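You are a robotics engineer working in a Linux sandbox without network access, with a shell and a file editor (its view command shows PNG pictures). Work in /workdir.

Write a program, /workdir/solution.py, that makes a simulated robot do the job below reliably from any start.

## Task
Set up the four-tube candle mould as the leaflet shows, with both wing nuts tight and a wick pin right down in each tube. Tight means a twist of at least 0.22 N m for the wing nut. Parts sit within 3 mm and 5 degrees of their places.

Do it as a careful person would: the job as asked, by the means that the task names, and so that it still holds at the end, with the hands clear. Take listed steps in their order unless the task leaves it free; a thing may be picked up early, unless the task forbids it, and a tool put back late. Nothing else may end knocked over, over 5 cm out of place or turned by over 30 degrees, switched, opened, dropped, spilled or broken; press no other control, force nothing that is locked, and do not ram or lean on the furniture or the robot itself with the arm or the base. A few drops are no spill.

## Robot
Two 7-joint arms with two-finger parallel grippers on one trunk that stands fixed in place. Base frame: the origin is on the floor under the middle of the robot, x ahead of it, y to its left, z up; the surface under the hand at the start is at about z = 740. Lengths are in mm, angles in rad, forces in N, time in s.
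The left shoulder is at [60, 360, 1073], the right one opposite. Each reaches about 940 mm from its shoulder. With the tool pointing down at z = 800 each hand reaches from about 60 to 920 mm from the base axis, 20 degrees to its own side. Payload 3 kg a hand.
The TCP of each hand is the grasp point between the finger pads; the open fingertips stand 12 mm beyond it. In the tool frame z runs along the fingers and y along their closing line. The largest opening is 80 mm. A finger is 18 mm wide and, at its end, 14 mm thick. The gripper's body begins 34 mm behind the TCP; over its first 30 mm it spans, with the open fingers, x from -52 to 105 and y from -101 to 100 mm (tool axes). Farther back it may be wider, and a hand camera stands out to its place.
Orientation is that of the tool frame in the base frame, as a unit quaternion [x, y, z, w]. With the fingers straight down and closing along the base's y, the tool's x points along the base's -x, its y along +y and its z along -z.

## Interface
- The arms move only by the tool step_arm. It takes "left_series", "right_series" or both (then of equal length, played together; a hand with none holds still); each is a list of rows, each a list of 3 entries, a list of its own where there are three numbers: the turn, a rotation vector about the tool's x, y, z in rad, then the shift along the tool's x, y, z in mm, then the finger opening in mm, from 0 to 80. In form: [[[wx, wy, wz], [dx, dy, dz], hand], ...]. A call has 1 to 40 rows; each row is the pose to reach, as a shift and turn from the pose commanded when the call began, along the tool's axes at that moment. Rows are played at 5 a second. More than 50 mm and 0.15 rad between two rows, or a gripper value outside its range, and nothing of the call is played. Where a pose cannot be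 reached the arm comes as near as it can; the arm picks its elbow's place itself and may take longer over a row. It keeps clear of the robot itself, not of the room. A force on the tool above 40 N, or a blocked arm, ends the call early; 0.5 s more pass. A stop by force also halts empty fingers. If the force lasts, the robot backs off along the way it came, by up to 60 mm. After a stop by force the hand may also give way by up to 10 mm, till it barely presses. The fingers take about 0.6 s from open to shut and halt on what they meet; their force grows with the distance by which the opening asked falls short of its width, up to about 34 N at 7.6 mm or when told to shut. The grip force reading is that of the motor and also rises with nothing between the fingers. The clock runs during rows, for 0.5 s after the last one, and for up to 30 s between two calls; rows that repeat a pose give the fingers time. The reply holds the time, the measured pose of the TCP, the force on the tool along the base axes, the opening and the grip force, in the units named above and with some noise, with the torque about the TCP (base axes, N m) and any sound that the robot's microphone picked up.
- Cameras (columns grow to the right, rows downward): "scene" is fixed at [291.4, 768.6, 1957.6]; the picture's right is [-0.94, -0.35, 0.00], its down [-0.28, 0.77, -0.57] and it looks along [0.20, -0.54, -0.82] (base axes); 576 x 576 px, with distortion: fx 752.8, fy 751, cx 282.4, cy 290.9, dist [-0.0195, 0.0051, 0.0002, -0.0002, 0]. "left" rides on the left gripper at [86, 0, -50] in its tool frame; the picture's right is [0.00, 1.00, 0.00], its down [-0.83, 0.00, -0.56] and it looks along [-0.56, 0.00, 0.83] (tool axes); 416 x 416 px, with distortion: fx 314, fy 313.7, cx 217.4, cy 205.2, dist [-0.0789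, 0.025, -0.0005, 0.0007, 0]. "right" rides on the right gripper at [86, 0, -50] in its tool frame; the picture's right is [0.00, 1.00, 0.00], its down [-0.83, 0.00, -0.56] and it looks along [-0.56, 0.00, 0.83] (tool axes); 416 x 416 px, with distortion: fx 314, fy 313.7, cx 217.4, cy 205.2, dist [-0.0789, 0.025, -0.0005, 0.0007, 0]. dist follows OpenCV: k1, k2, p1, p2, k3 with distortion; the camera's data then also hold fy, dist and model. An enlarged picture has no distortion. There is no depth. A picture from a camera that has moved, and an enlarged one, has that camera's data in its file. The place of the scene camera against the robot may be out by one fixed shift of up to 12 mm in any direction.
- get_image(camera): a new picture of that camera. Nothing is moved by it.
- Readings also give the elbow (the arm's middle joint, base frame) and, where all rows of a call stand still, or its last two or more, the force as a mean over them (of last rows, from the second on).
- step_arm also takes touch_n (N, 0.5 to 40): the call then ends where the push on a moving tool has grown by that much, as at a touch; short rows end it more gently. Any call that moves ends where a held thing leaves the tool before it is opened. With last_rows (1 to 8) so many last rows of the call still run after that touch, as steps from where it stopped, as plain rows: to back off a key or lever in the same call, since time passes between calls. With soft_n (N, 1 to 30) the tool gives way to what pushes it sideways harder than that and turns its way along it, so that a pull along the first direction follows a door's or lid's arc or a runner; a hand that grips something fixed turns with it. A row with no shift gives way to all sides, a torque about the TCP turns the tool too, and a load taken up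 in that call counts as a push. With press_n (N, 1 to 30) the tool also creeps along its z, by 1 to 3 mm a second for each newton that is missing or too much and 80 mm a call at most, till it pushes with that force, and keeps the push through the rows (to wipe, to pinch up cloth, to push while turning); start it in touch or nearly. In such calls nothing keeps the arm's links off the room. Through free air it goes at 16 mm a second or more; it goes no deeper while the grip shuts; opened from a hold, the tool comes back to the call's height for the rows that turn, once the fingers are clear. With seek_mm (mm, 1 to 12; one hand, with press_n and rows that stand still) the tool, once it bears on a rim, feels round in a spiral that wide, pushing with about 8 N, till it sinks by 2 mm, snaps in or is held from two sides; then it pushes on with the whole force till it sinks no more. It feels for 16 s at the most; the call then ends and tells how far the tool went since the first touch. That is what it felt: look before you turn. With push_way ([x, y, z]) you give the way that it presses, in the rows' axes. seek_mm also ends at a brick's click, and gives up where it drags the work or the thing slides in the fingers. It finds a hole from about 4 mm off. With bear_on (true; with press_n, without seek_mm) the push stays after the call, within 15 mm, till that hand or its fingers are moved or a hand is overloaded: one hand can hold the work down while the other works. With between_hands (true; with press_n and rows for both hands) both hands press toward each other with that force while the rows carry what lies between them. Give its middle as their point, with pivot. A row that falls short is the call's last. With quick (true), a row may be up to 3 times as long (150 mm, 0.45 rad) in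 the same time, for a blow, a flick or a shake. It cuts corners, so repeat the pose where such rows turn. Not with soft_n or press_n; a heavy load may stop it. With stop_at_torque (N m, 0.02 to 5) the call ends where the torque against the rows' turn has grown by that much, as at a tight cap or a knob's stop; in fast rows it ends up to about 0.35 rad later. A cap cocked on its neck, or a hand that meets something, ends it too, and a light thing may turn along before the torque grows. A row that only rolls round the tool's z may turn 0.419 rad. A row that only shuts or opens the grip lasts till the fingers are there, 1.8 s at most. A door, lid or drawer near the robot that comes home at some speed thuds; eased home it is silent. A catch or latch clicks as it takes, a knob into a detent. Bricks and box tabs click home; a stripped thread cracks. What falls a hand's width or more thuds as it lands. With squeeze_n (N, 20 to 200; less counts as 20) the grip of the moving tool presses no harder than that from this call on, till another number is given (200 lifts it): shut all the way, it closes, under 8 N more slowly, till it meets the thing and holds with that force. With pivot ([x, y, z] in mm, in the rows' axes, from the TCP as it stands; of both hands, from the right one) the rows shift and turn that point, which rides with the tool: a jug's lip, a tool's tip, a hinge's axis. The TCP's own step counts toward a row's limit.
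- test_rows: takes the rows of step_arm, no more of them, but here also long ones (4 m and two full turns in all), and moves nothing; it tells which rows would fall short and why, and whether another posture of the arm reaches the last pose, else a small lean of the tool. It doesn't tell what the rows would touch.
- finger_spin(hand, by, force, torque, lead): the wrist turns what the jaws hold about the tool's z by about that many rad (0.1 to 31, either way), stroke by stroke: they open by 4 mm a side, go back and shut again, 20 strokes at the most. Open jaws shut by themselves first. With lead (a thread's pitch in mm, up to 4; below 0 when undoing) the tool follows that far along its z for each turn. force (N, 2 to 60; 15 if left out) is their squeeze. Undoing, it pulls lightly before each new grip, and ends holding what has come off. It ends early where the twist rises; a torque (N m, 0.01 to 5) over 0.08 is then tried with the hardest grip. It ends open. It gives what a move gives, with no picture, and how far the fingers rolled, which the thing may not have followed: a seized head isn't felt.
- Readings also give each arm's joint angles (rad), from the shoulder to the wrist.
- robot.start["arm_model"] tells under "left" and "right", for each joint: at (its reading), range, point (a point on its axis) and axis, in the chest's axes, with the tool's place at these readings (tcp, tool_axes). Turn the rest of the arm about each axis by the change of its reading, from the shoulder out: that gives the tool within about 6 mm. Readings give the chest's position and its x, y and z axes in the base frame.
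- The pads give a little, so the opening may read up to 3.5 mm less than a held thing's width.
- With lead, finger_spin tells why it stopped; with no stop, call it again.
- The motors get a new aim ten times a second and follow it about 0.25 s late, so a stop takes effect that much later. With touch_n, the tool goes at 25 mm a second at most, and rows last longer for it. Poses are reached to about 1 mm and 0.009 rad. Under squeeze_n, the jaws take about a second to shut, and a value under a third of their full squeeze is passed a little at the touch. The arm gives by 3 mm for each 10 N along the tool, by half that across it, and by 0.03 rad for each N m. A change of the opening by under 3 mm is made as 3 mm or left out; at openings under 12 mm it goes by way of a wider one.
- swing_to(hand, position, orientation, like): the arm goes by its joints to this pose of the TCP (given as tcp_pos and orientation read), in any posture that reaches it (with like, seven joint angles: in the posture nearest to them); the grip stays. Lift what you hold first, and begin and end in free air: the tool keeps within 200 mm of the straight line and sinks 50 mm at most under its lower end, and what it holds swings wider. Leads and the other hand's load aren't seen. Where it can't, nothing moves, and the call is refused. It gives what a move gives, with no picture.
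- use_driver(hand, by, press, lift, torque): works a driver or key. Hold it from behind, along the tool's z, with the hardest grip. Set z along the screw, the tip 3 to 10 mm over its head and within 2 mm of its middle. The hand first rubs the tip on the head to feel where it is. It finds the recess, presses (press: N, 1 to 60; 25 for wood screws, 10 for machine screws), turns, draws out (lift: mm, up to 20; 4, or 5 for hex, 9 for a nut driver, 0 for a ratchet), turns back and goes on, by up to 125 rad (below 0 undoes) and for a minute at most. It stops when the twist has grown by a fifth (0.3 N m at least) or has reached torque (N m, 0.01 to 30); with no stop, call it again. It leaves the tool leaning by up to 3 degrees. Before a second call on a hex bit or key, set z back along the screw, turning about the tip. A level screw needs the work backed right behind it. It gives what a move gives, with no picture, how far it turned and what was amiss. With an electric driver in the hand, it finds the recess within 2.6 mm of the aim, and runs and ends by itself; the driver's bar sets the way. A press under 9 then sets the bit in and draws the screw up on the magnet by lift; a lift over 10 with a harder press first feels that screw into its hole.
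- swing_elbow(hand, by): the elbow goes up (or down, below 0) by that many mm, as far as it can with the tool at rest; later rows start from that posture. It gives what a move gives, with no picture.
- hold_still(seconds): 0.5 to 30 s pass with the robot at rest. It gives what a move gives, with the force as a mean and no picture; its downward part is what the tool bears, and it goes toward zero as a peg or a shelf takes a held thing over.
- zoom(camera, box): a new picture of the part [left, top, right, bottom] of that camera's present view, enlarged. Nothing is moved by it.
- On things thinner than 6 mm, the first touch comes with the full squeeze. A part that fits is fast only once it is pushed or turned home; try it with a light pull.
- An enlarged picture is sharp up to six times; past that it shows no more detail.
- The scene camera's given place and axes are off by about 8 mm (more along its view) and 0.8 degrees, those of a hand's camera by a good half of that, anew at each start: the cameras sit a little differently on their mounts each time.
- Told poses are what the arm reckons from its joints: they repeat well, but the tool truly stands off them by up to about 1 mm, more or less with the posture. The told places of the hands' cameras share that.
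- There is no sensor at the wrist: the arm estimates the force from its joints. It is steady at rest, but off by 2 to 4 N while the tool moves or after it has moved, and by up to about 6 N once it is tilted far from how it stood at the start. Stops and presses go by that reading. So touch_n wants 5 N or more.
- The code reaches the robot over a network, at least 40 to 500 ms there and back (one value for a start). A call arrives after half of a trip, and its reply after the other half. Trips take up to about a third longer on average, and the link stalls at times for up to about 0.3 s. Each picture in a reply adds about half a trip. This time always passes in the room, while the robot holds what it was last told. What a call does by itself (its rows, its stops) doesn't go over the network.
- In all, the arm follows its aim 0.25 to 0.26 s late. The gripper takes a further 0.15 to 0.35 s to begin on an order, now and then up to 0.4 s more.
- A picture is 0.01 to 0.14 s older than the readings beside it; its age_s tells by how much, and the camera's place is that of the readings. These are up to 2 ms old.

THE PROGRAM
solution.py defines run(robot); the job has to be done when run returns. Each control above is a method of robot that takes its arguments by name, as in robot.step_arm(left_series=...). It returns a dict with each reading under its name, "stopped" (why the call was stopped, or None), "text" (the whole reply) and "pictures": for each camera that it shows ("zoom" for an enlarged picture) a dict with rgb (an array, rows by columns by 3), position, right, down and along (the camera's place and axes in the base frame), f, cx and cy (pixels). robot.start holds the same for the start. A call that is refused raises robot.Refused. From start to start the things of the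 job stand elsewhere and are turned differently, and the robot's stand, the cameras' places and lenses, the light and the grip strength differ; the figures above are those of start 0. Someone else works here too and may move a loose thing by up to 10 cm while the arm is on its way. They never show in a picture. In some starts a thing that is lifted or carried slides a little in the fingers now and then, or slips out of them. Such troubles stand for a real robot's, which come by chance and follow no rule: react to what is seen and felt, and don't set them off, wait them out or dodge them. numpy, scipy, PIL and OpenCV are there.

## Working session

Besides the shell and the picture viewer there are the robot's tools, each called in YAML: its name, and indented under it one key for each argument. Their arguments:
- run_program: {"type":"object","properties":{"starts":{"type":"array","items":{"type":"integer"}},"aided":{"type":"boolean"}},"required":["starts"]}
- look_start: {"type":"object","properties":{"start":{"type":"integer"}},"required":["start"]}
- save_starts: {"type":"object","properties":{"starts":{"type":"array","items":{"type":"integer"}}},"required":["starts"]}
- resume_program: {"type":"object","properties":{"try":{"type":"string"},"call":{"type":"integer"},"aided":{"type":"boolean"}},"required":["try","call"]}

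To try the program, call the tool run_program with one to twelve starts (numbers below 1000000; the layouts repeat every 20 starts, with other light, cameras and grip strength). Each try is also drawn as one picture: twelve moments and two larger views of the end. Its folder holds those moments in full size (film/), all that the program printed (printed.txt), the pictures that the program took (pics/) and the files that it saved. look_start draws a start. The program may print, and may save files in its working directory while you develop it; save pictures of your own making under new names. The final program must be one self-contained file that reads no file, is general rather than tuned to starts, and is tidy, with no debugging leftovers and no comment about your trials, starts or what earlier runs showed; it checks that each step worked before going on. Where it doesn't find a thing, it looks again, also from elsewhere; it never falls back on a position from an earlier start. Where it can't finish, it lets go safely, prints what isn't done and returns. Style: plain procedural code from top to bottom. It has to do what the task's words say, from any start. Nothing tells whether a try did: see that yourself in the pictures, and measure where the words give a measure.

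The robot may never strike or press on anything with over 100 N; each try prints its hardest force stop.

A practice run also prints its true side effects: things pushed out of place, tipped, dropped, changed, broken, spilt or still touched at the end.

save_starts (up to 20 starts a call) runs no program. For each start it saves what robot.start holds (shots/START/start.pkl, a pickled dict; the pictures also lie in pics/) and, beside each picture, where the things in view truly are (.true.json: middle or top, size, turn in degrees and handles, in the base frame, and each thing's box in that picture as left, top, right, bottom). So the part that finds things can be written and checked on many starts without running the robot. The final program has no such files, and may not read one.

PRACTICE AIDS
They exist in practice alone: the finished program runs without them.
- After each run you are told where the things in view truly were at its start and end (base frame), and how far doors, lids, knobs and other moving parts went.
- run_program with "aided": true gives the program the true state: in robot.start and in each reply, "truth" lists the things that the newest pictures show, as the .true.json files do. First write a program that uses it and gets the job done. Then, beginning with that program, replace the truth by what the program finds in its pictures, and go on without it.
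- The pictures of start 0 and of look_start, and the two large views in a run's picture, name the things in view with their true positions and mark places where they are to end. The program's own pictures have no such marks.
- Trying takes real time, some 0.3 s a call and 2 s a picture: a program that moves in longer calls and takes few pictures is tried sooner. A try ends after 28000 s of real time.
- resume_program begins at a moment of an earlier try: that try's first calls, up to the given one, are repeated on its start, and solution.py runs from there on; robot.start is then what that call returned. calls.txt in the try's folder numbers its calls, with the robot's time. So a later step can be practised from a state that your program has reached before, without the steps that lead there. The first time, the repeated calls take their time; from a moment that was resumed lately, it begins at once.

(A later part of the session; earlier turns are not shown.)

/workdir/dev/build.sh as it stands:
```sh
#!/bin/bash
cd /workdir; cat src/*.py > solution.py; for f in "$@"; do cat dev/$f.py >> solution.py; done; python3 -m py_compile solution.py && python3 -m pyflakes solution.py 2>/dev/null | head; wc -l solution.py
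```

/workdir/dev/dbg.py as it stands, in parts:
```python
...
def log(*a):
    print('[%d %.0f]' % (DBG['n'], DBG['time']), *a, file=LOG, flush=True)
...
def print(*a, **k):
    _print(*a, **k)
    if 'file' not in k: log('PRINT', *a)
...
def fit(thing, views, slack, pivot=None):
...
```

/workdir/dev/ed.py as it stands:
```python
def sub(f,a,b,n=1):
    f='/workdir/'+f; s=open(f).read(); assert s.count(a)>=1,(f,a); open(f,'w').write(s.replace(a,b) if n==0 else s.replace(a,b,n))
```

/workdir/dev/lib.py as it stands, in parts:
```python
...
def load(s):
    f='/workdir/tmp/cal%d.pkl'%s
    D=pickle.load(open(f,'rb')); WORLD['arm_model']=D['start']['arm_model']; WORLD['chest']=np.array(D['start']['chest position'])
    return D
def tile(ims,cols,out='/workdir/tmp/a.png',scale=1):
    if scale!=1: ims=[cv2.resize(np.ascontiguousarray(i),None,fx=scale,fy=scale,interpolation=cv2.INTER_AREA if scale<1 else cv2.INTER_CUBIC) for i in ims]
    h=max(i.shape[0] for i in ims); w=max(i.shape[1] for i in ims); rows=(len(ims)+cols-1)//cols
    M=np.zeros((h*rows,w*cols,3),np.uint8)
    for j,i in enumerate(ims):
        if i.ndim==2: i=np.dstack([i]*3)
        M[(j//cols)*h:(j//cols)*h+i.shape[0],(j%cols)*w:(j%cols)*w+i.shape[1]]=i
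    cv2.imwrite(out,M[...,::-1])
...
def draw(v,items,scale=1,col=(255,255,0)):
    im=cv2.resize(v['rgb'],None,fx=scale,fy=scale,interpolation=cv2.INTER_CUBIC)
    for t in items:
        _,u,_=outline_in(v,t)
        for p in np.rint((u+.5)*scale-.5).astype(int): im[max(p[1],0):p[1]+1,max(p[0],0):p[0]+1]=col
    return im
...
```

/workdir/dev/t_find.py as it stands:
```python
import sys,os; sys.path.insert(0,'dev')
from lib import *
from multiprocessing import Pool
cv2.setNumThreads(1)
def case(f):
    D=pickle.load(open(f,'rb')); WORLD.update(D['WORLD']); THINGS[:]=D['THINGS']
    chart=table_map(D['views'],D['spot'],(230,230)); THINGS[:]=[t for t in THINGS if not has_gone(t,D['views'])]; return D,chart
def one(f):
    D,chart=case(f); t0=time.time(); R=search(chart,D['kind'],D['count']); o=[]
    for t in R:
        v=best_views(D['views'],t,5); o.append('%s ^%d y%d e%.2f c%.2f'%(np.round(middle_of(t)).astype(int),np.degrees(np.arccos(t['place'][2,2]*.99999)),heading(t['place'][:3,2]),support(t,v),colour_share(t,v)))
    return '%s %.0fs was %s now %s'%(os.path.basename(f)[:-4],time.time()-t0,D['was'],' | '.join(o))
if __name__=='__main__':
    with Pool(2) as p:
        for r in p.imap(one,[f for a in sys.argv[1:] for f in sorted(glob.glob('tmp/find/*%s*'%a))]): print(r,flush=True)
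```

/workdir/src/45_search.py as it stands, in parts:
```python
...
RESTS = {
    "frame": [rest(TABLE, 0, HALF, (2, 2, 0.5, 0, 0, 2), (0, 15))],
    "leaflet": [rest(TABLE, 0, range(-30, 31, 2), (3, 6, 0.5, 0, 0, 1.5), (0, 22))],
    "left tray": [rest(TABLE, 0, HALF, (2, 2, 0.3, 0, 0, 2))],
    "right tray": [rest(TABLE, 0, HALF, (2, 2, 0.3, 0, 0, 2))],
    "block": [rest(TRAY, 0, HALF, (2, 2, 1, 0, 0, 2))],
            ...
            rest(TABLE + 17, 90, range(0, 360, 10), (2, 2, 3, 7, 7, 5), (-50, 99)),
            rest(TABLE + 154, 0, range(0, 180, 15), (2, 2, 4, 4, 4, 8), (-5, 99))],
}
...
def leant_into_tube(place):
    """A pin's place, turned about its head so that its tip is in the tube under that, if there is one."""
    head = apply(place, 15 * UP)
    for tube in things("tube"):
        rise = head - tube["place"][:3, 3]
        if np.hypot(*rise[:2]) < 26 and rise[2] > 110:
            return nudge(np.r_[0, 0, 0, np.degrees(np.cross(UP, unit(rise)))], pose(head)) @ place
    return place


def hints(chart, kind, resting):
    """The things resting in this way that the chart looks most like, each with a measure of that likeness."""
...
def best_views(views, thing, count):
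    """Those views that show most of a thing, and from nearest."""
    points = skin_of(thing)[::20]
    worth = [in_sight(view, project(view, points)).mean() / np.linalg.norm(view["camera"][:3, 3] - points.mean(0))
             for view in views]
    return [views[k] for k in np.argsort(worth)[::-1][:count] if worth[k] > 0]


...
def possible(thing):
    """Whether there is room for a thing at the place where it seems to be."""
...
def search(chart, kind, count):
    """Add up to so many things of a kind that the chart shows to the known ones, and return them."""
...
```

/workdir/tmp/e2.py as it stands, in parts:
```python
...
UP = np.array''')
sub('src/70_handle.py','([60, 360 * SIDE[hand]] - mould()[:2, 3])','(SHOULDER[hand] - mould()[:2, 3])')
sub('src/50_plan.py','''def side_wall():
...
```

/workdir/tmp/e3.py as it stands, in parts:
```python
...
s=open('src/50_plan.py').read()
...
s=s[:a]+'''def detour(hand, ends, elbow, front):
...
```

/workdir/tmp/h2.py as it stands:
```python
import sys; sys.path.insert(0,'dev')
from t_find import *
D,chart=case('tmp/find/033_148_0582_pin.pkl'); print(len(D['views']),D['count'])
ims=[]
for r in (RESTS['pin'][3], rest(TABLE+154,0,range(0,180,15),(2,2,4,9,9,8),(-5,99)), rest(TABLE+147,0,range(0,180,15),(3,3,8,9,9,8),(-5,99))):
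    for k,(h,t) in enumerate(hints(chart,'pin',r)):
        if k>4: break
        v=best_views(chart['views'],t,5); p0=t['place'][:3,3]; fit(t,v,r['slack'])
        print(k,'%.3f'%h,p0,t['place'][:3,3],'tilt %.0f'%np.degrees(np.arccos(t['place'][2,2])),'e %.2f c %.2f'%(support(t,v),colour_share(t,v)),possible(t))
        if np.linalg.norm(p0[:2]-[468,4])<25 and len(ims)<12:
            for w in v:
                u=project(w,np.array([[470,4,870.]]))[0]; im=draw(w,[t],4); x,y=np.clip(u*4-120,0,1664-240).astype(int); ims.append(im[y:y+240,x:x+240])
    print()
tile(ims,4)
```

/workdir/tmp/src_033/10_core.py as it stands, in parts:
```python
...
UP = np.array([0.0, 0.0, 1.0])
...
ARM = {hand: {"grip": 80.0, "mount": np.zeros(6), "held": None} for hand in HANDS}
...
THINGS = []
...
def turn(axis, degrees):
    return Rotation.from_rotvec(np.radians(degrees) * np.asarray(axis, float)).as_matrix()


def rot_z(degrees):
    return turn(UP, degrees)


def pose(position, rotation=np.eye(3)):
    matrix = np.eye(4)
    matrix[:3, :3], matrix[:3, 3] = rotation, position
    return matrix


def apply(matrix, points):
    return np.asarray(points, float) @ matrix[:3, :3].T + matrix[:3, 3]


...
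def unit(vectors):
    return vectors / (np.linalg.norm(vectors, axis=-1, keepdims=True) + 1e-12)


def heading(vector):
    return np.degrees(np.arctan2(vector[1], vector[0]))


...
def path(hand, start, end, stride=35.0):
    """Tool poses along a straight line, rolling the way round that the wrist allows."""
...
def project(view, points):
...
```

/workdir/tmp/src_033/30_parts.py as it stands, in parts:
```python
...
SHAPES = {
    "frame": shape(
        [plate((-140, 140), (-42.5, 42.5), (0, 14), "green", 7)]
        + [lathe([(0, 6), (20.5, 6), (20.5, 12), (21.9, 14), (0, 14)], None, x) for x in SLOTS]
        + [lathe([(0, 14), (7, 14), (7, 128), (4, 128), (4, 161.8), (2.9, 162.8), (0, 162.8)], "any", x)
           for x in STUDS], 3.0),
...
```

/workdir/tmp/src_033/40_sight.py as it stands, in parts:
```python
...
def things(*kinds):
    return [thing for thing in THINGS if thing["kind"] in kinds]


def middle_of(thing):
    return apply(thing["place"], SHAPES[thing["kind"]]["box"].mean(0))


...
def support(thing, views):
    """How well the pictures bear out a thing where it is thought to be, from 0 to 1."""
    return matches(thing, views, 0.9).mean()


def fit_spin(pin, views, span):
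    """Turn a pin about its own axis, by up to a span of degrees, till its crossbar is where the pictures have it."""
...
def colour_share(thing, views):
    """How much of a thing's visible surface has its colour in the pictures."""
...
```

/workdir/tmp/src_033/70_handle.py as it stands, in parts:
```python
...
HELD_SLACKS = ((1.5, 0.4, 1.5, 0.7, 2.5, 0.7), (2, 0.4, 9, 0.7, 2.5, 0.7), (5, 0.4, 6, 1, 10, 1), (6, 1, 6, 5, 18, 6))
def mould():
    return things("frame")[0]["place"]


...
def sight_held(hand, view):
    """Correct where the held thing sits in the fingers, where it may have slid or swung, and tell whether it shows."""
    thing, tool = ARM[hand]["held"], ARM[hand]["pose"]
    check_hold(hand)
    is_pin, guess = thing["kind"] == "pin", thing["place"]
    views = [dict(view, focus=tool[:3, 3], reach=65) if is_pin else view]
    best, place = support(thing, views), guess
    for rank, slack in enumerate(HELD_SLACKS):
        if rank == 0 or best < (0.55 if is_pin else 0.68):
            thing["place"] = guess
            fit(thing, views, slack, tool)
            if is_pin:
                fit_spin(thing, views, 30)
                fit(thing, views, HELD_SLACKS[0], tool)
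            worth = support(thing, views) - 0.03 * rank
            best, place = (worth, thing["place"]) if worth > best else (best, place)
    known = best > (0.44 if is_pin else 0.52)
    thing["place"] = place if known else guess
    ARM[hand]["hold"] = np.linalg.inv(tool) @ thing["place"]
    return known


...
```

View /workdir/tmp/a.png

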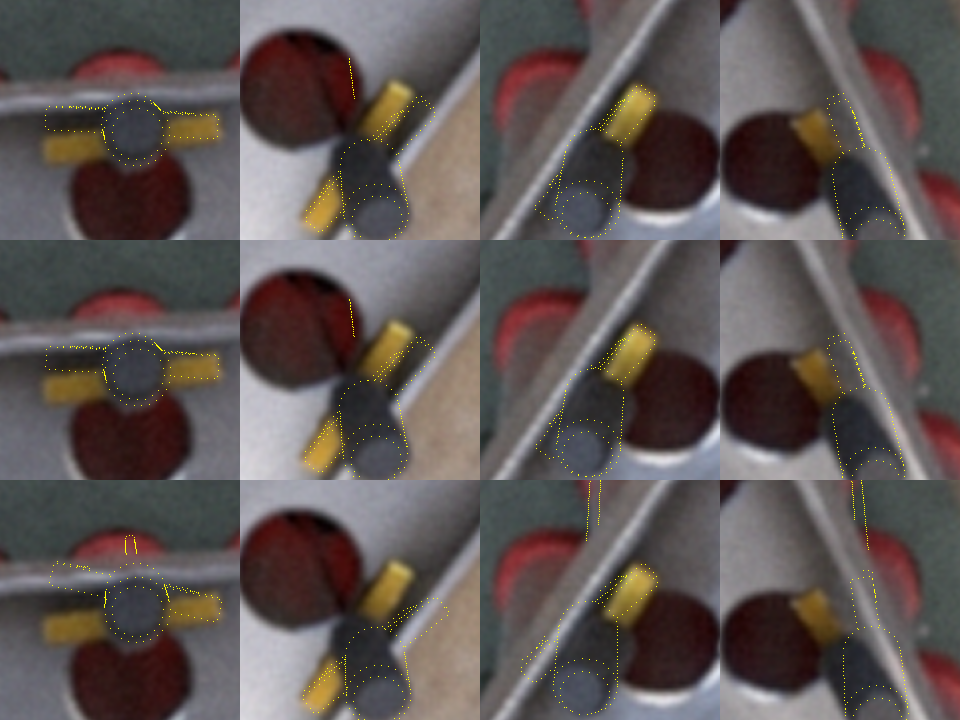

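```bash
cd /workdir; export OMP_NUM_THREADS=1 OPENBLAS_NUM_THREADS=1; cat > tmp/e1.py <<'E'
import sys; sys.path.insert(0,'dev')
from ed import sub
sub('src/45_search.py','''so that its tip is in the tube under that, if there is one."""''','''so that its rod goes through the tube under that, if there is one."""''')
sub('src/45_search.py','''        rise = head - tube["place"][:3, 3]
        if np.hypot(*rise[:2]) < 26 and rise[2] > 110:''','''        rise = head - middle_of(tube)
        if np.hypot(*rise[:2]) < 26 and rise[2] > 55:''')
E
python tmp/e1.py; python tmp/h2.py
```

```text
4 1
0 0.092 [465.72   5.08 894.53] [466.68   5.05 890.03] tilt 7 e 0.51 c 0.58 False
1 0.043 [499.79 -77.26 894.  ] [501.21 -78.05 879.88] tilt 7 e 0.24 c 0.18 False
2 0.034 [465.79 -21.26 894.  ] [461.34 -18.58 901.08] tilt 5 e 0.27 c 0.15 True
3 0.030 [453.79  90.74 894.  ] [455.69  88.87 900.56] tilt 7 e 0.38 c 0.12 True
4 0.030 [301.79  52.74 894.  ] [303.33  51.24 908.93] tilt 7 e 0.10 c 0.30 True

0 0.092 [465.72   5.08 894.53] [466.67   5.04 889.8 ] tilt 7 e 0.50 c 0.58 False
1 0.043 [499.79 -77.26 894.  ] [500.8  -77.54 880.39] tilt 8 e 0.26 c 0.19 False
2 0.034 [465.79 -21.26 894.  ] [463.06 -25.4  899.4 ] tilt 16 e 0.31 c 0.09 True
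3 0.030 [453.79  90.74 894.  ] [456.7   83.66 893.28] tilt 10 e 0.35 c 0.09 False
4 0.030 [301.79  52.74 894.  ] [311.76  57.07 881.23] tilt 25 e 0.16 c 0.03 True

0 0.122 [467.7    5.1  887.52] [467.82   4.5  890.75] tilt 10 e 0.39 c 0.46 True
1 0.034 [291.79  48.74 887.  ] [297.78  46.72 866.85] tilt 21 e 0.24 c 0.07 True
2 0.033 [471.79 -23.26 887.  ] [466.69 -19.28 890.35] tilt 8 e 0.32 c 0.20 True
3 0.031 [501.79 -75.26 887.  ] [503.66 -80.1  885.48] tilt 3 e 0.28 c 0.18 False
4 0.031 [ 503.79 -103.26  887.  ] [494.38 -97.   875.08] tilt 7 e 0.22 c 0.05 False
```

View /workdir/tmp/a.png

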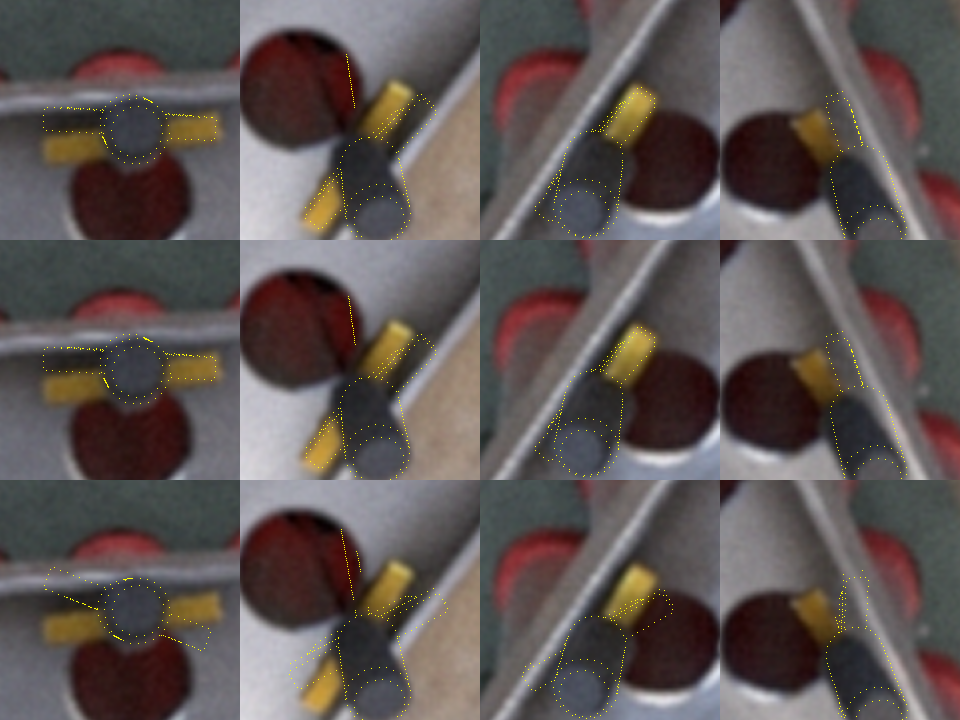

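```bash
cd /workdir; export OMP_NUM_THREADS=1 OPENBLAS_NUM_THREADS=1; sed -i "s/p0=t\['place'\]\[:3,3\]; fit(t,v,r\['slack'\])/p0=t['place'][:3,3]; t0=time.time(); fit_spin(t,v,90); print('%.1f s'%(time.time()-t0),end=' '); fit(t,v,r['slack'])/" tmp/h2.py; python tmp/h2.py
```

```text
4 1
18.8 s 0 0.092 [465.72   5.08 894.53] [466.73   7.65 890.57] tilt 9 e 0.47 c 0.55 True
17.8 s 1 0.043 [499.79 -77.26 894.  ] [500.3  -76.65 890.3 ] tilt 5 e 0.28 c 0.19 True
17.6 s 2 0.034 [465.79 -21.26 894.  ] [463.49 -19.42 903.07] tilt 6 e 0.27 c 0.15 False
15.1 s 3 0.030 [453.79  90.74 894.  ] [456.88  91.13 894.19] tilt 4 e 0.34 c 0.12 True
8.0 s 4 0.030 [301.79  52.74 894.  ] [297.27  58.06 885.56] tilt 11 e 0.07 c 0.20 True

12.7 s 0 0.092 [465.72   5.08 894.53] [466.2    5.91 890.17] tilt 6 e 0.47 c 0.57 False
12.2 s 1 0.043 [499.79 -77.26 894.  ] [501.52 -76.82 889.87] tilt 4 e 0.28 c 0.19 True
15.9 s 2 0.034 [465.79 -21.26 894.  ] [466.65 -19.27 889.11] tilt 12 e 0.30 c 0.22 True
15.6 s 3 0.030 [453.79  90.74 894.  ] [455.8   94.61 892.06] tilt 1 e 0.33 c 0.12 False
9.3 s 4 0.030 [301.79  52.74 894.  ] [299.03  53.76 902.58] tilt 12 e 0.05 c 0.34 True

15.1 s 0 0.122 [467.7    5.1  887.52] [467.36   4.41 890.41] tilt 9 e 0.49 c 0.62 True
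7.0 s 1 0.034 [291.79  48.74 887.  ] [294.    53.47 881.89] tilt 10 e 0.04 c 0.27 True
13.9 s 2 0.033 [471.79 -23.26 887.  ] [467.77 -34.04 887.85] tilt 20 e 0.30 c 0.16 True
12.0 s 3 0.031 [501.79 -75.26 887.  ] [488.97 -76.52 888.49] tilt 9 e 0.20 c 0.10 False
13.6 s 4 0.031 [ 503.79 -103.26  887.  ] [495.98 -96.28 879.78] tilt 13 e 0.21 c 0.03 False
```

View /workdir/tmp/a.png

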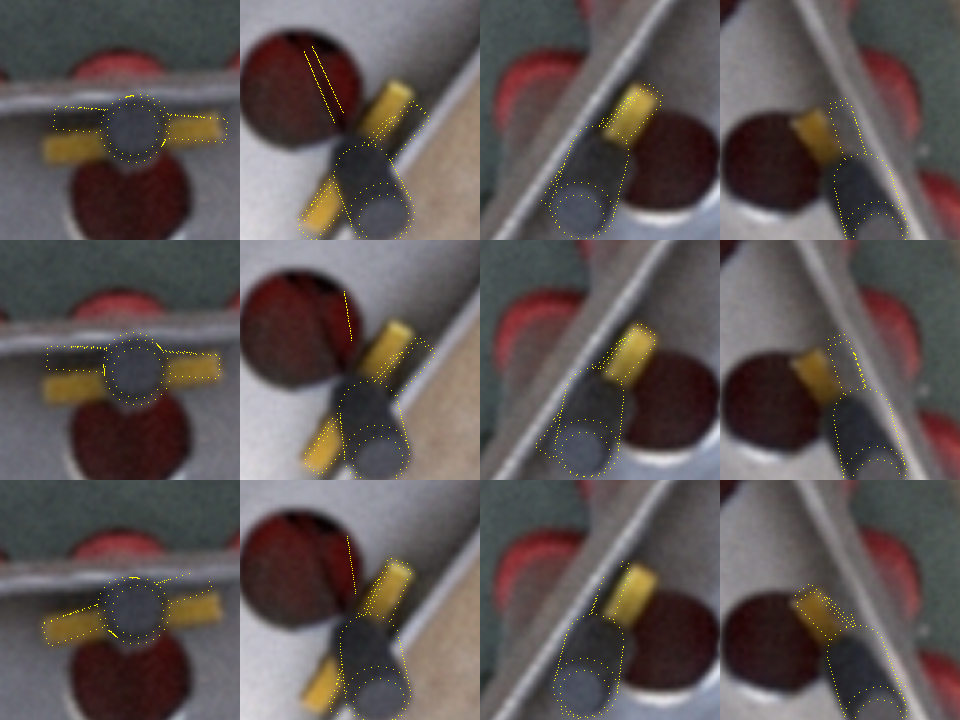

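```bash
cd /workdir; export OMP_NUM_THREADS=1 OPENBLAS_NUM_THREADS=1; cat > tmp/h3.py <<'E'
import sys; sys.path.insert(0,'dev')
from t_find import *
D,chart=case('tmp/find/033_148_0582_pin.pkl'); v=D['views']; r=RESTS['pin'][3]
h,t=next(hints(chart,'pin',r)); print(heading(t['place'][:3,0]), heading(mould()[:3,0]), [x['place'][:3,3] for x in things('tube')], SHAPES['pin']['skin'].mean(0))
ims=[]
for tilt in (8,11,14,17,20):
    o=[]
    for yaw in (85,90,95,100,105):
        R=turn([0,1,0],-tilt)@rot_z(yaw); t['place']=pose(np.array([463.,5.3,921.4])-31.5*R[:,2],R); fit(t,v,(.7,.7,.7,.3,.3,1)); o.append('%.2f %d'%(support(t,v),possible(t)))
        if yaw==95 and tilt in(11,14,17):
            print(t['place'][:3,3],apply(t['place'],-121.5*UP))
            for w in v:
                u=project(w,np.array([[470,4,870.]]))[0]; im=draw(w,[t],4); x,y=np.clip(u*4-120,0,1664-240).astype(int); ims.append(im[y:y+240,x:x+240])
    print(tilt,o)
tile(ims,4)
E
python tmp/h3.py
```

```text
75.64465683190267 -86.16265287174603 [array([479.57, 110.6 , 763.98]), array([486.53,   6.83, 763.98]), array([490.01, -45.05, 763.98]), array([483.05,  58.71, 763.98])] [  0.02  -0.01 -23.7 ]
8 ['0.48 1', '0.51 1', '0.50 1', '0.47 1', '0.48 1']
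[469.44   5.95 890.14] [493.08   7.1  770.97]
11 ['0.39 1', '0.41 1', '0.46 1', '0.45 1', '0.43 1']
[469.94   5.92 890.39] [499.36   7.65 772.51]
14 ['0.35 1', '0.45 1', '0.51 1', '0.50 1', '0.47 1']
[470.8    5.62 891.18] [506.57   6.1  775.07]
17 ['0.35 1', '0.36 1', '0.44 1', '0.44 1', '0.41 1']
20 ['0.34 1', '0.34 1', '0.42 1', '0.43 1', '0.41 1']
```

View /workdir/tmp/a.png

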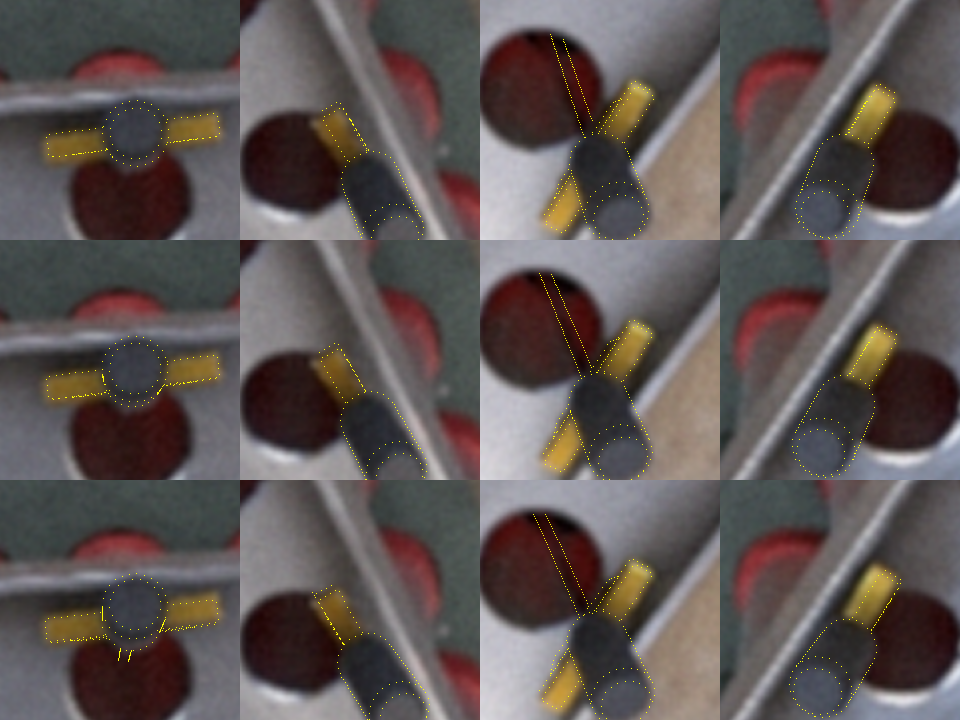

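```bash
cd /workdir; export OMP_NUM_THREADS=1 OPENBLAS_NUM_THREADS=1; cat > tmp/h4.py <<'E'
import sys; sys.path.insert(0,'dev')
from t_find import *
for f in ('0582','0594','0810'):
  D,chart=case('tmp/find/033_148_%s_pin.pkl'%f); r=RESTS['pin'][3]
  for k,(h,t0) in enumerate(hints(chart,'pin',r)):
    if np.linalg.norm(t0['place'][:2,3]-[468,5])<12:
      v=best_views(D['views'],t0,5)
      for sl in ((2,2,4,1.5,1.5,15),(1.5,1.5,4,1,1,15),(1,1,4,1,1,15),(1,1,3,.5,.5,20)):
        t=dict(t0); fit(t,v,sl); print(f,k,sl,t['place'][:3,3],'tilt %.0f yaw %.0f'%(np.degrees(np.arccos(t['place'][2,2])),heading(t['place'][:3,0])),'e %.2f c %.2f'%(support(t,v),colour_share(t,v)),possible(t),end=' ')
        F=pickle.load(open('runs/033_start148/fits/136.pkl','rb')); w=F['views']; fit(t,w,np.array(sl)*[1,1,.25,1,1,1]); fit_spin(t,w,90)
        print('| close',t['place'][:3,3],'tilt %.0f yaw %.0f'%(np.degrees(np.arccos(t['place'][2,2])),heading(t['place'][:3,0])),'e %.2f'%support(t,w))
tile([draw(w[0],[t],2)],1)
E
python tmp/h4.py
```

```text
0582 0 (2, 2, 4, 1.5, 1.5, 15) [468.61   6.81 890.45] tilt 12 yaw 73 e 0.39 c 0.49 True | close [470.21   6.18 889.76] tilt 13 yaw 100 e 0.60
0582 0 (1.5, 1.5, 4, 1, 1, 15) [468.19   6.86 890.95] tilt 12 yaw 83 e 0.43 c 0.58 True | close [466.9    6.84 890.18] tilt 8 yaw 85 e 0.45
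0582 0 (1, 1, 4, 1, 1, 15) [468.16   5.05 891.  ] tilt 12 yaw 67 e 0.37 c 0.44 True | close [470.06   6.13 890.26] tilt 13 yaw 99 e 0.57
0582 0 (1, 1, 3, 0.5, 0.5, 20) [468.79   6.44 891.27] tilt 14 yaw 78 e 0.39 c 0.54 True | close [470.04   6.13 890.19] tilt 14 yaw 99 e 0.63
0594 0 (2, 2, 4, 1.5, 1.5, 15) [469.78   5.68 890.56] tilt 14 yaw 98 e 0.53 c 0.62 True | close [470.27   6.09 891.04] tilt 16 yaw 98 e 0.71
0594 0 (1.5, 1.5, 4, 1, 1, 15) [469.92   5.38 890.45] tilt 14 yaw 98 e 0.53 c 0.63 True | close [470.23   6.08 891.11] tilt 16 yaw 98 e 0.71
0594 0 (1, 1, 4, 1, 1, 15) [469.75   5.36 890.68] tilt 14 yaw 98 e 0.53 c 0.61 True | close [470.23   6.07 891.13] tilt 16 yaw 98 e 0.71
0594 0 (1, 1, 3, 0.5, 0.5, 20) [469.88   4.96 890.71] tilt 14 yaw 98 e 0.52 c 0.63 True | close [470.94   5.81 890.18] tilt 16 yaw 98 e 0.69
```

View /workdir/tmp/a.png

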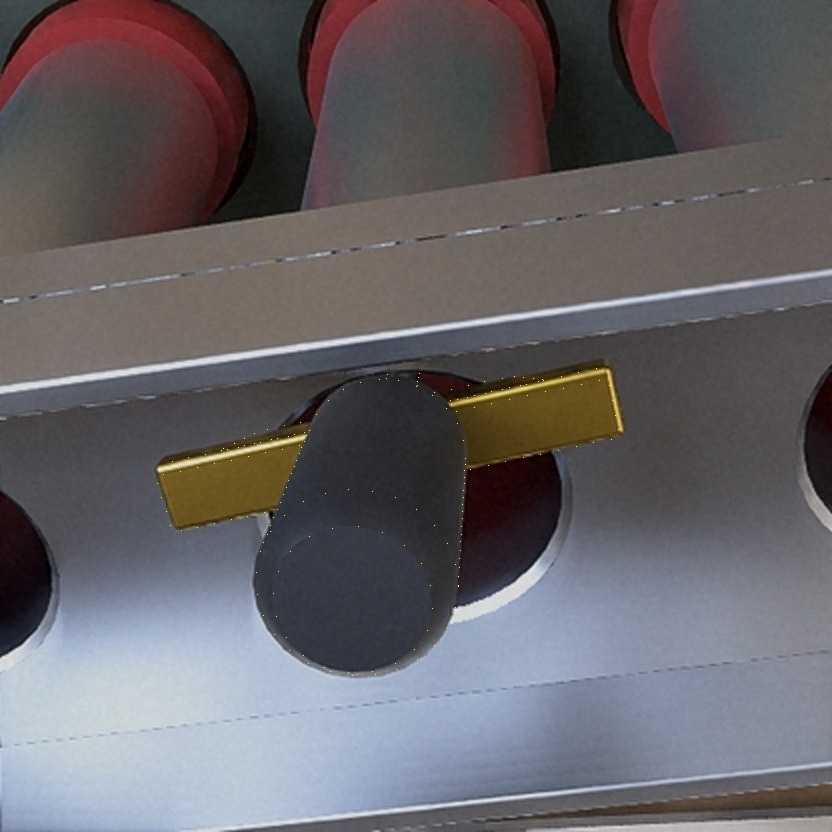

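```bash
cd /workdir; export OMP_NUM_THREADS=1 OPENBLAS_NUM_THREADS=1; cat > tmp/e1.py <<'E'
import sys; sys.path.insert(0,'dev')
from ed import sub
sub('src/45_search.py','''(2, 2, 4, 4, 4, 8), (-5, 99))],''','''(2, 2, 4, 1.5, 1.5, 15), (-5, 99))],''')
E
python tmp/e1.py
cat > tmp/h5.py <<'E'
import sys,re,os; sys.path.insert(0,'dev')
from lib import *
from multiprocessing import Pool
cv2.setNumThreads(1)
cases=[]
for d in sorted(glob.glob('runs/02[5-9]_*')+glob.glob('runs/03*_*')):
    if not os.path.exists(d+'/log.txt'): continue
    on=False
    for l in open(d+'/log.txt'):
        if 'TAKE' in l: on='TAKE pin' in l and l.strip().endswith('tip 0') and float(re.findall(r'([\d.]+) *\] to rest',l)[0])<800
        m=re.search(r'fit#(\d+) pin held',l)
        if on and m: cases.append('%s/fits/%s.pkl'%(d,m.group(1))); on=False
def variant(F,name):
    THINGS[:]=F['THINGS']; t=F['me']; v=F['views'][0]; tool=F['pivot']; t['place']=F['before']; w={k:x for k,x in v.items() if k not in('focus','reach')}
    views=[w] if 'all' in name else [v]; sl=HELD_SLACKS[0]; piv=tool
    if 'los' in name: piv=tool@pose([0,0,0],turn([0,1,0],-55)); sl=(1.5,.4,.3,.7,2.5,.7)
    fit(t,views,sl,piv); fit_spin(t,views,30); fit(t,views,sl,piv)
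    a,b=apply(F['before'],[[0,0,23],[0,0,-121.5]]),apply(t['place'],[[0,0,23],[0,0,-121.5]]); ac=unit(np.cross(tool[:3,1],UP))
    return '%s: tip %5.1f %5.1f %5.1f s %.2f %.2f'%(name,(b-a)[1]@ac,(b-a)[1]@tool[:3,1],(b-a)[1,2],support(t,[v]),support(t,[w]))
def one(f):
    if not os.path.exists(f): return f
    F=pickle.load(open(f,'rb')); return f[5:18]+' '+' | '.join(variant(F,n) for n in sys.argv[1:])
if __name__=='__main__':
  with Pool(2) as p:
    for r in p.imap(one,cases): print(r,flush=True)
E
time python tmp/h5.py old all los alllos
```

```text
025_start40/f old: tip   0.3   1.5   1.7 s 0.75 0.79 | all: tip   0.8   1.5   1.2 s 0.70 0.77 | los: tip   1.6   1.3   0.8 s 0.72 0.77 | alllos: tip   1.6   1.5   0.2 s 0.64 0.74
025_start42/f old: tip   1.8   1.4  -0.1 s 0.63 0.67 | all: tip   1.7   1.2  -0.2 s 0.63 0.67 | los: tip   1.0   1.4  -0.3 s 0.63 0.67 | alllos: tip   2.2   1.2  -0.2 s 0.63 0.67
025_start47/f old: tip   0.6  -0.3  -1.9 s 0.77 0.76 | all: tip  -1.0  -0.5  -0.7 s 0.73 0.75 | los: tip   0.8  -0.4  -1.3 s 0.76 0.75 | alllos: tip  -0.9  -0.5   0.4 s 0.71 0.74
025_start48/f old: tip   0.1   0.2   1.2 s 0.74 0.79 | all: tip   0.7  -0.0  -0.7 s 0.70 0.83 | los: tip   0.1   0.2   1.1 s 0.74 0.79 | alllos: tip   0.6  -0.0  -0.3 s 0.72 0.83
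025_start52/f old: tip   3.8  -0.2   1.0 s 0.67 0.69 | all: tip   3.4  -0.6   0.9 s 0.66 0.70 | los: tip   2.6  -0.3   0.7 s 0.66 0.69 | alllos: tip   1.0  -0.7   0.4 s 0.65 0.68
025_start81/f old: tip   0.8  -1.2  -1.6 s 0.69 0.69 | all: tip   0.8  -1.2  -1.6 s 0.69 0.69 | los: tip   0.4  -1.2  -1.3 s 0.69 0.69 | alllos: tip   0.4  -1.2  -1.3 s 0.69 0.69
025_start95/f old: tip   3.8   0.4   5.9 s 0.75 0.84 | all: tip   0.4   0.1   1.0 s 0.77 0.87 | los: tip   0.2   0.0   0.7 s 0.77 0.87 | alllos: tip   0.1   0.1   0.6 s 0.76 0.87
025_start95/f old: tip   9.3  -1.3   1.5 s 0.61 0.65 | all: tip   5.4  -0.2   1.2 s 0.54 0.62 | los: tip  -3.3  -0.9  -0.0 s 0.54 0.57 | alllos: tip  -1.3  -0.1   0.0 s 0.54 0.61
028_start115/ old: tip   7.7   0.1  -0.3 s 0.56 0.63 | all: tip   5.8  -0.1  -0.4 s 0.56 0.65 | los: tip   7.5   0.1  -0.3 s 0.56 0.63 | alllos: tip   5.8  -0.1  -0.4 s 0.56 0.64
028_start50/f old: tip   2.2  -0.1   0.6 s 0.66 0.68 | all: tip   1.7  -0.2   0.6 s 0.66 0.68 | los: tip   3.3  -0.1   0.6 s 0.66 0.68 | alllos: tip   2.2  -0.3   0.4 s 0.66 0.68
028_start53/f old: tip   1.1  -0.2  -0.5 s 0.71 0.73 | all: tip   0.8   0.0  -0.2 s 0.71 0.74 | los: tip   0.4  -0.1  -0.4 s 0.71 0.74 | alllos: tip   1.5  -0.0   0.2 s 0.71 0.75
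028_start57/f old: tip  -1.0  -0.1  -0.3 s 0.59 0.61 | all: tip   0.9   0.4  -0.2 s 0.59 0.63 | los: tip  -1.5  -0.1  -0.3 s 0.59 0.61 | alllos: tip   1.3   0.4  -0.3 s 0.58 0.63
028_start72/f old: tip  -0.9  -0.2  -0.9 s 0.68 0.72 | all: tip  -1.2  -0.3  -1.0 s 0.68 0.72 | los: tip  -1.3   0.0  -0.8 s 0.68 0.71 | alllos: tip  -1.5  -0.3  -0.8 s 0.68 0.71
029_start63/f old: tip  11.0   1.2   0.8 s 0.68 0.66 | all: tip   4.1  -0.2   0.2 s 0.68 0.74 | los: tip   9.1   1.4   0.7 s 0.68 0.64 | alllos: tip   6.2  -0.1   0.4 s 0.65 0.72
029_start69/f old: tip  -3.3   0.9  -1.1 s 0.66 0.70 | all: tip  -2.7   0.8  -1.0 s 0.66 0.70 | los: tip  -2.6   1.0  -0.9 s 0.66 0.70 | alllos: tip  -2.9   0.8  -0.9 s 0.66 0.70
029_start74/f old: tip  13.9  -0.6   1.5 s 0.62 0.42 | all: tip   1.9  -0.7  -0.8 s 0.65 0.81 | los: tip  14.0  -0.6   1.3 s 0.63 0.42 | alllos: tip   2.0  -0.7  -0.5 s 0.64 0.80
029_start79/f old: tip  -5.2   0.5  -0.4 s 0.60 0.61 | all: tip  -4.1  -0.1   0.5 s 0.60 0.64 | los: tip  -5.3   0.5  -0.3 s 0.60 0.61 | alllos: tip  -4.9  -0.0  -0.6 s 0.59 0.63
030_start60/f old: tip   6.5   0.9  -2.1 s 0.75 0.69 | all: tip   5.0   1.0  -1.6 s 0.72 0.73 | los: tip   6.4   0.9  -1.5 s 0.74 0.69 | alllos: tip   5.1   1.0  -0.9 s 0.72 0.72
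030_start62/f old: tip   5.3   0.3   0.7 s 0.71 0.74 | all: tip   7.0   0.4   0.9 s 0.71 0.74 | los: tip   4.4   0.2   0.4 s 0.71 0.73 | alllos: tip   3.8   0.4   0.3 s 0.71 0.74
030_start62/f old: tip  15.2   0.6   4.5 s 0.68 0.43 | all: tip   1.0  -0.2   0.9 s 0.61 0.82 | los: tip  19.9   1.9   1.0 s 0.53 0.37 | alllos: tip   1.0  -0.2   0.4 s 0.54 0.80
030_start63/f old: tip   3.4  -0.6   1.0 s 0.67 0.64 | all: tip   0.5  -0.4  -0.6 s 0.64 0.84 | los: tip   1.3  -0.6  -1.1 s 0.64 0.78 | alllos: tip   0.5  -0.4  -0.2 s 0.64 0.84
030_start63/f old: tip   4.9   0.4   0.6 s 0.59 0.66 | all: tip   5.0   0.3   0.6 s 0.59 0.66 | los: tip   4.9   0.3   0.5 s 0.59 0.67 | alllos: tip   4.2   0.2   0.4 s 0.59 0.66
030_start67/f old: tip   5.0  -0.2   0.4 s 0.65 0.49 | all: tip   0.1   0.1  -1.0 s 0.61 0.81 | los: tip  10.7  -0.5   0.2 s 0.68 0.33 | alllos: tip   0.3   0.2   0.4 s 0.63 0.81
031_start126/ old: tip   3.8   0.8   0.7 s 0.74 0.78 | all: tip   5.6   0.7   0.8 s 0.74 0.78 | los: tip   3.8   0.8   0.6 s 0.74 0.77 | alllos: tip   5.8   0.7   0.8 s 0.74 0.78
031_start129/ old: tip   2.6   0.6   0.2 s 0.70 0.75 | all: tip   1.5   0.6   0.1 s 0.70 0.75 | los: tip   3.1   0.5   0.2 s 0.70 0.74 | alllos: tip   1.3   0.6   0.1 s 0.70 0.75
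031_start132/ old: tip   6.0   0.2   0.0 s 0.71 0.73 | all: tip  -4.5   0.3  -0.4 s 0.65 0.70 | los: tip  -3.3   0.6  -0.4 s 0.65 0.69 | alllos: tip  -4.6   0.3  -0.4 s 0.65 0.70
031_start135/ old: tip  -1.8   0.5   0.2 s 0.62 0.63 | all: tip   2.2   1.7   0.3 s 0.60 0.67 | los: tip  -0.9   0.5   0.2 s 0.62 0.63 | alllos: tip  -0.4   1.7   0.1 s 0.60 0.67
032_start140/ old: tip   8.7   0.3  -0.6 s 0.65 0.67 | all: tip   9.7  -0.1  -0.3 s 0.64 0.68 | los: tip   8.4   0.3  -0.6 s 0.65 0.67 | alllos: tip   9.4  -0.0  -0.5 s 0.65 0.68
032_start141/ old: tip   0.2  -0.2  -2.1 s 0.71 0.76 | all: tip   0.5  -0.2  -2.3 s 0.70 0.75 | los: tip  -0.8  -0.3  -0.3 s 0.70 0.75 | alllos: tip  -3.2  -0.3  -0.0 s 0.69 0.75
032_start142/ old: tip   0.5   0.2   0.2 s 0.68 0.72 | all: tip   2.9  -0.1   0.3 s 0.67 0.72 | los: tip   4.1   0.6   0.3 s 0.67 0.69 | alllos: tip   5.6  -0.1   0.4 s 0.65 0.72
032_start143/ old: tip   2.9  -0.4   0.9 s 0.60 0.67 | all: tip   3.6  -0.2   1.0 s 0.60 0.68 | los: tip   2.7  -0.4   0.9 s 0.60 0.67 | alllos: tip   3.7  -0.2   0.9 s 0.60 0.68
032_start151/ old: tip   1.6  -2.7  -2.4 s 0.73 0.73 | all: tip   1.6  -2.7  -2.4 s 0.73 0.73 | los: tip  -0.5  -2.5  -0.7 s 0.71 0.71 | alllos: tip  -0.5  -2.5  -0.7 s 0.71 0.71
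032_start152/ old: tip   1.5  -0.1  -1.4 s 0.80 0.79 | all: tip  -2.9   0.4   2.5 s 0.68 0.77 | los: tip   1.6  -0.2  -0.8 s 0.80 0.77 | alllos: tip  -3.3   0.5   0.4 s 0.66 0.77
032_start153/ old: tip   2.3  -0.8   1.2 s 0.66 0.72 | all: tip   2.9  -0.8   1.2 s 0.66 0.72 | los: tip   0.8  -0.7   0.6 s 0.67 0.72 | alllos: tip   1.1  -0.8   0.7 s 0.67 0.72
033_start147/ old: tip   9.1   1.1  -6.2 s 0.69 0.60 | all: tip   0.5   0.6  -0.5 s 0.74 0.73 | los: tip   1.1   0.8  -0.9 s 0.77 0.69 | alllos: tip   0.5   0.6  -0.3 s 0.74 0.73
033_start148/ old: tip  14.2   1.0 -10.3 s 0.61 0.42 | all: tip   0.4   1.2  -1.1 s 0.58 0.77 | los: tip   6.3   0.8  -0.3 s 0.71 0.47 | alllos: tip   0.5   1.2  -0.5 s 0.58 0.77
033_start150/ old: tip   6.0   1.3   0.3 s 0.68 0.71 | all: tip   5.8   1.1   0.2 s 0.68 0.71 | los: tip   4.7   1.6   0.2 s 0.67 0.70 | alllos: tip   4.5   1.1   0.2 s 0.68 0.71
033_start154/ old: tip  10.0  -1.6  -4.6 s 0.66 0.48 | all: tip   2.5  -0.3   0.1 s 0.67 0.80 | los: tip   7.1  -1.1  -1.5 s 0.66 0.57 | alllos: tip   2.4  -0.3  -0.0 s 0.69 0.80
real	1m38.066s
user	2m49.939s
sys	0m21.121s
```

```bash
cd /workdir; export OMP_NUM_THREADS=1 OPENBLAS_NUM_THREADS=1; cat > tmp/e1.py <<'E'
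import sys; sys.path.insert(0,'dev')
from ed import sub
sub('src/70_handle.py','''    views = [dict(view, focus=tool[:3, 3], reach=65) if is_pin else view]
''','''    hangs = is_pin and ARM[hand]["hold"][2, 2] < -0.8
    views = [dict(view, focus=tool[:3, 3], reach=65) if hangs else view]
''')
E
python tmp/e1.py; time python dev/t_find.py _pin 2>&1 | cut -c1-220
```

```text
023_23_0637_pin 35s was [([517, -294, 749], 88), ([496, -401, 827], 1), ([549, -401, 827], 1), ([446, -401, 826], 0)] now [ 517 -294  749] ^88 y148 e0.64 c0.43 | [ 496 -401  827] ^1 y127 e0.61 c0.63 | [ 549 -401  827] ^1
023_55_0742_pin 29s was [([507, -37, 832], 0)] now [507 -36 832] ^0 y-52 e0.40 c0.63
024_61_0590_pin 15s was [([774, -380, 744], 87)] now [ 774 -380  744] ^87 y-119 e0.68 c0.66
024_75_0684_pin 17s was [([606, -409, 754], 92), ([505, -405, 826], 1)] now [ 606 -409  754] ^92 y112 e0.66 c0.63 | [ 505 -405  826] ^1 y-137 e0.66 c0.55
025_52_0637_pin 28s was [([754, -32, 744], 87)] now [754 -32 744] ^87 y-177 e0.49 c0.71
028_50_0546_pin 13s was [([598, -412, 755], 93)] now [ 597 -412  755] ^93 y97 e0.70 c0.67
029_63_0873_pin 21s was [([562, -35, 832], 1)] now [562 -35 832] ^1 y-112 e0.45 c0.62
029_78_0666_pin 5s was [([499, -303, 826], 1)] now [ 499 -303  826] ^1 y-23 e0.59 c0.57
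029_78_0703_pin 26s was [] now 
029_78_0722_pin 18s was [] now 
029_78_0740_pin 22s was [] now 
029_78_0757_pin 25s was [([497, -301, 843], 4)] now [ 496 -301  844] ^4 y140 e0.43 c0.46
029_78_0815_pin 19s was [] now 
029_78_0833_pin 4s was [([446, -303, 828], 0)] now [ 446 -303  828] ^0 y-16 e0.54 c0.64
029_78_0877_pin 4s was [([548, -304, 826], 1)] now [ 548 -304  826] ^1 y-155 e0.64 c0.59
030_62_0833_pin 16s was [([655, -420, 745], 88), ([503, -412, 826], 1), ([451, -404, 825], 0)] now [ 655 -420  745] ^87 y105 e0.60 c0.72 | [ 503 -412  826] ^1 y45 e0.63 c0.52 | [ 451 -404  825] ^0 y-66 e0.67 c0.54
030_62_0865_pin 11s was [([655, -420, 745], 88)] now [ 655 -420  745] ^88 y105 e0.59 c0.71
030_62_0969_pin 12s was [([772, -216, 744], 87), ([399, -394, 826], 0)] now [ 771 -216  745] ^88 y-169 e0.59 c0.66 | [ 399 -394  826] ^1 y-139 e0.65 c0.45
030_63_0707_pin 11s was [([611, -181, 752], 94)] now [ 611 -181  752] ^94 y39 e0.67 c0.55
030_63_0773_pin 13s was [([726, -126, 745], 88)] now [ 726 -126  744] ^87 y96 e0.63 c0.65
030_63_0835_pin 25s was [([726, -126, 744], 87)] now 
030_63_0856_pin 9s was [([726, -126, 745], 88)] now [ 726 -126  745] ^88 y96 e0.68 c0.65
030_63_0877_pin 11s was [([726, -126, 744], 87)] now [ 726 -126  745] ^87 y96 e0.67 c0.65
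031_135_0661_pin 15s was [([595, -371, 753], 91)] now 
033_148_0582_pin 19s was [] now 
033_148_0594_pin 4s was [] now [481   6 846] ^14 y-177 e0.53 c0.61
033_148_0610_pin 4s was [] now [481   8 847] ^14 y-173 e0.63 c0.79
033_148_0629_pin 19s was [] now 
033_148_0649_pin 16s was [] now 
033_148_0665_pin 23s was [] now 
033_148_0679_pin 16s was [] now 
033_148_0697_pin 16s was [] now 
033_148_0715_pin 23s was [([918, 480, 751], 82)] now [918 480 751] ^82 y-85 e0.43 c0.25
033_148_0810_pin 16s was [([916, 509, 750], 76)] now [919 480 751] ^80 y-85 e0.44 c0.28
033_148_0828_pin 25s was [] now 
033_148_0841_pin 17s was [] now 
033_148_0855_pin 22s was [] now 
033_148_0874_pin 19s was [] now 
033_156_0636_pin 23s was [([550, -356, 826], 1)] now 
real	6m46.793s
user	12m58.942s
sys	0m6.738s
```

```bash
cd /workdir; export OMP_NUM_THREADS=1 OPENBLAS_NUM_THREADS=1; cat > tmp/h6.py <<'E'
import sys; sys.path.insert(0,'dev')
import lib
from t_find import *
exec(open('tmp/src_033/45_search.py').read(), lib.__dict__)
for f in ('030_63_0835','031_135_0661','033_156_0636'):
    D,chart=case('tmp/find/%s_pin.pkl'%f); print(f,len(D['views']),D['count'],D['was'],'known',[np.round(middle_of(t)) for t in things('pin')],'OLD CODE finds',[np.round(middle_of(t)) for t in lib.search(chart,'pin',D['count'])],flush=True)
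E
python tmp/h6.py
```

```text
030_63_0835 4 1 [([726, -126, 744], 87)] known [array([570., -87., 832.]), array([561., -35., 832.]), array([ 727., -126.,  746.])] OLD CODE finds []
031_135_0661 4 1 [([595, -371, 753], 91)] known [array([ 505., -398.,  828.]), array([ 455., -402.,  828.]), array([ 403., -403.,  827.])] OLD CODE finds []
033_156_0636 4 1 [([550, -356, 826], 1)] known [array([559., -86., 832.]), array([507., -85., 832.]), array([ 447., -354.,  827.])] OLD CODE finds []
```

```bash
cd /workdir; awk 'length>120' src/*.py; dev/build.sh && dev/build.sh dbg; rm -rf tmp/src_034; cp -r src tmp/src_034; df -h /workdir | tail -1
```

```text
2061 solution.py
2176 solution.py
/dev/vda        252G   17G   65G  21% /
```

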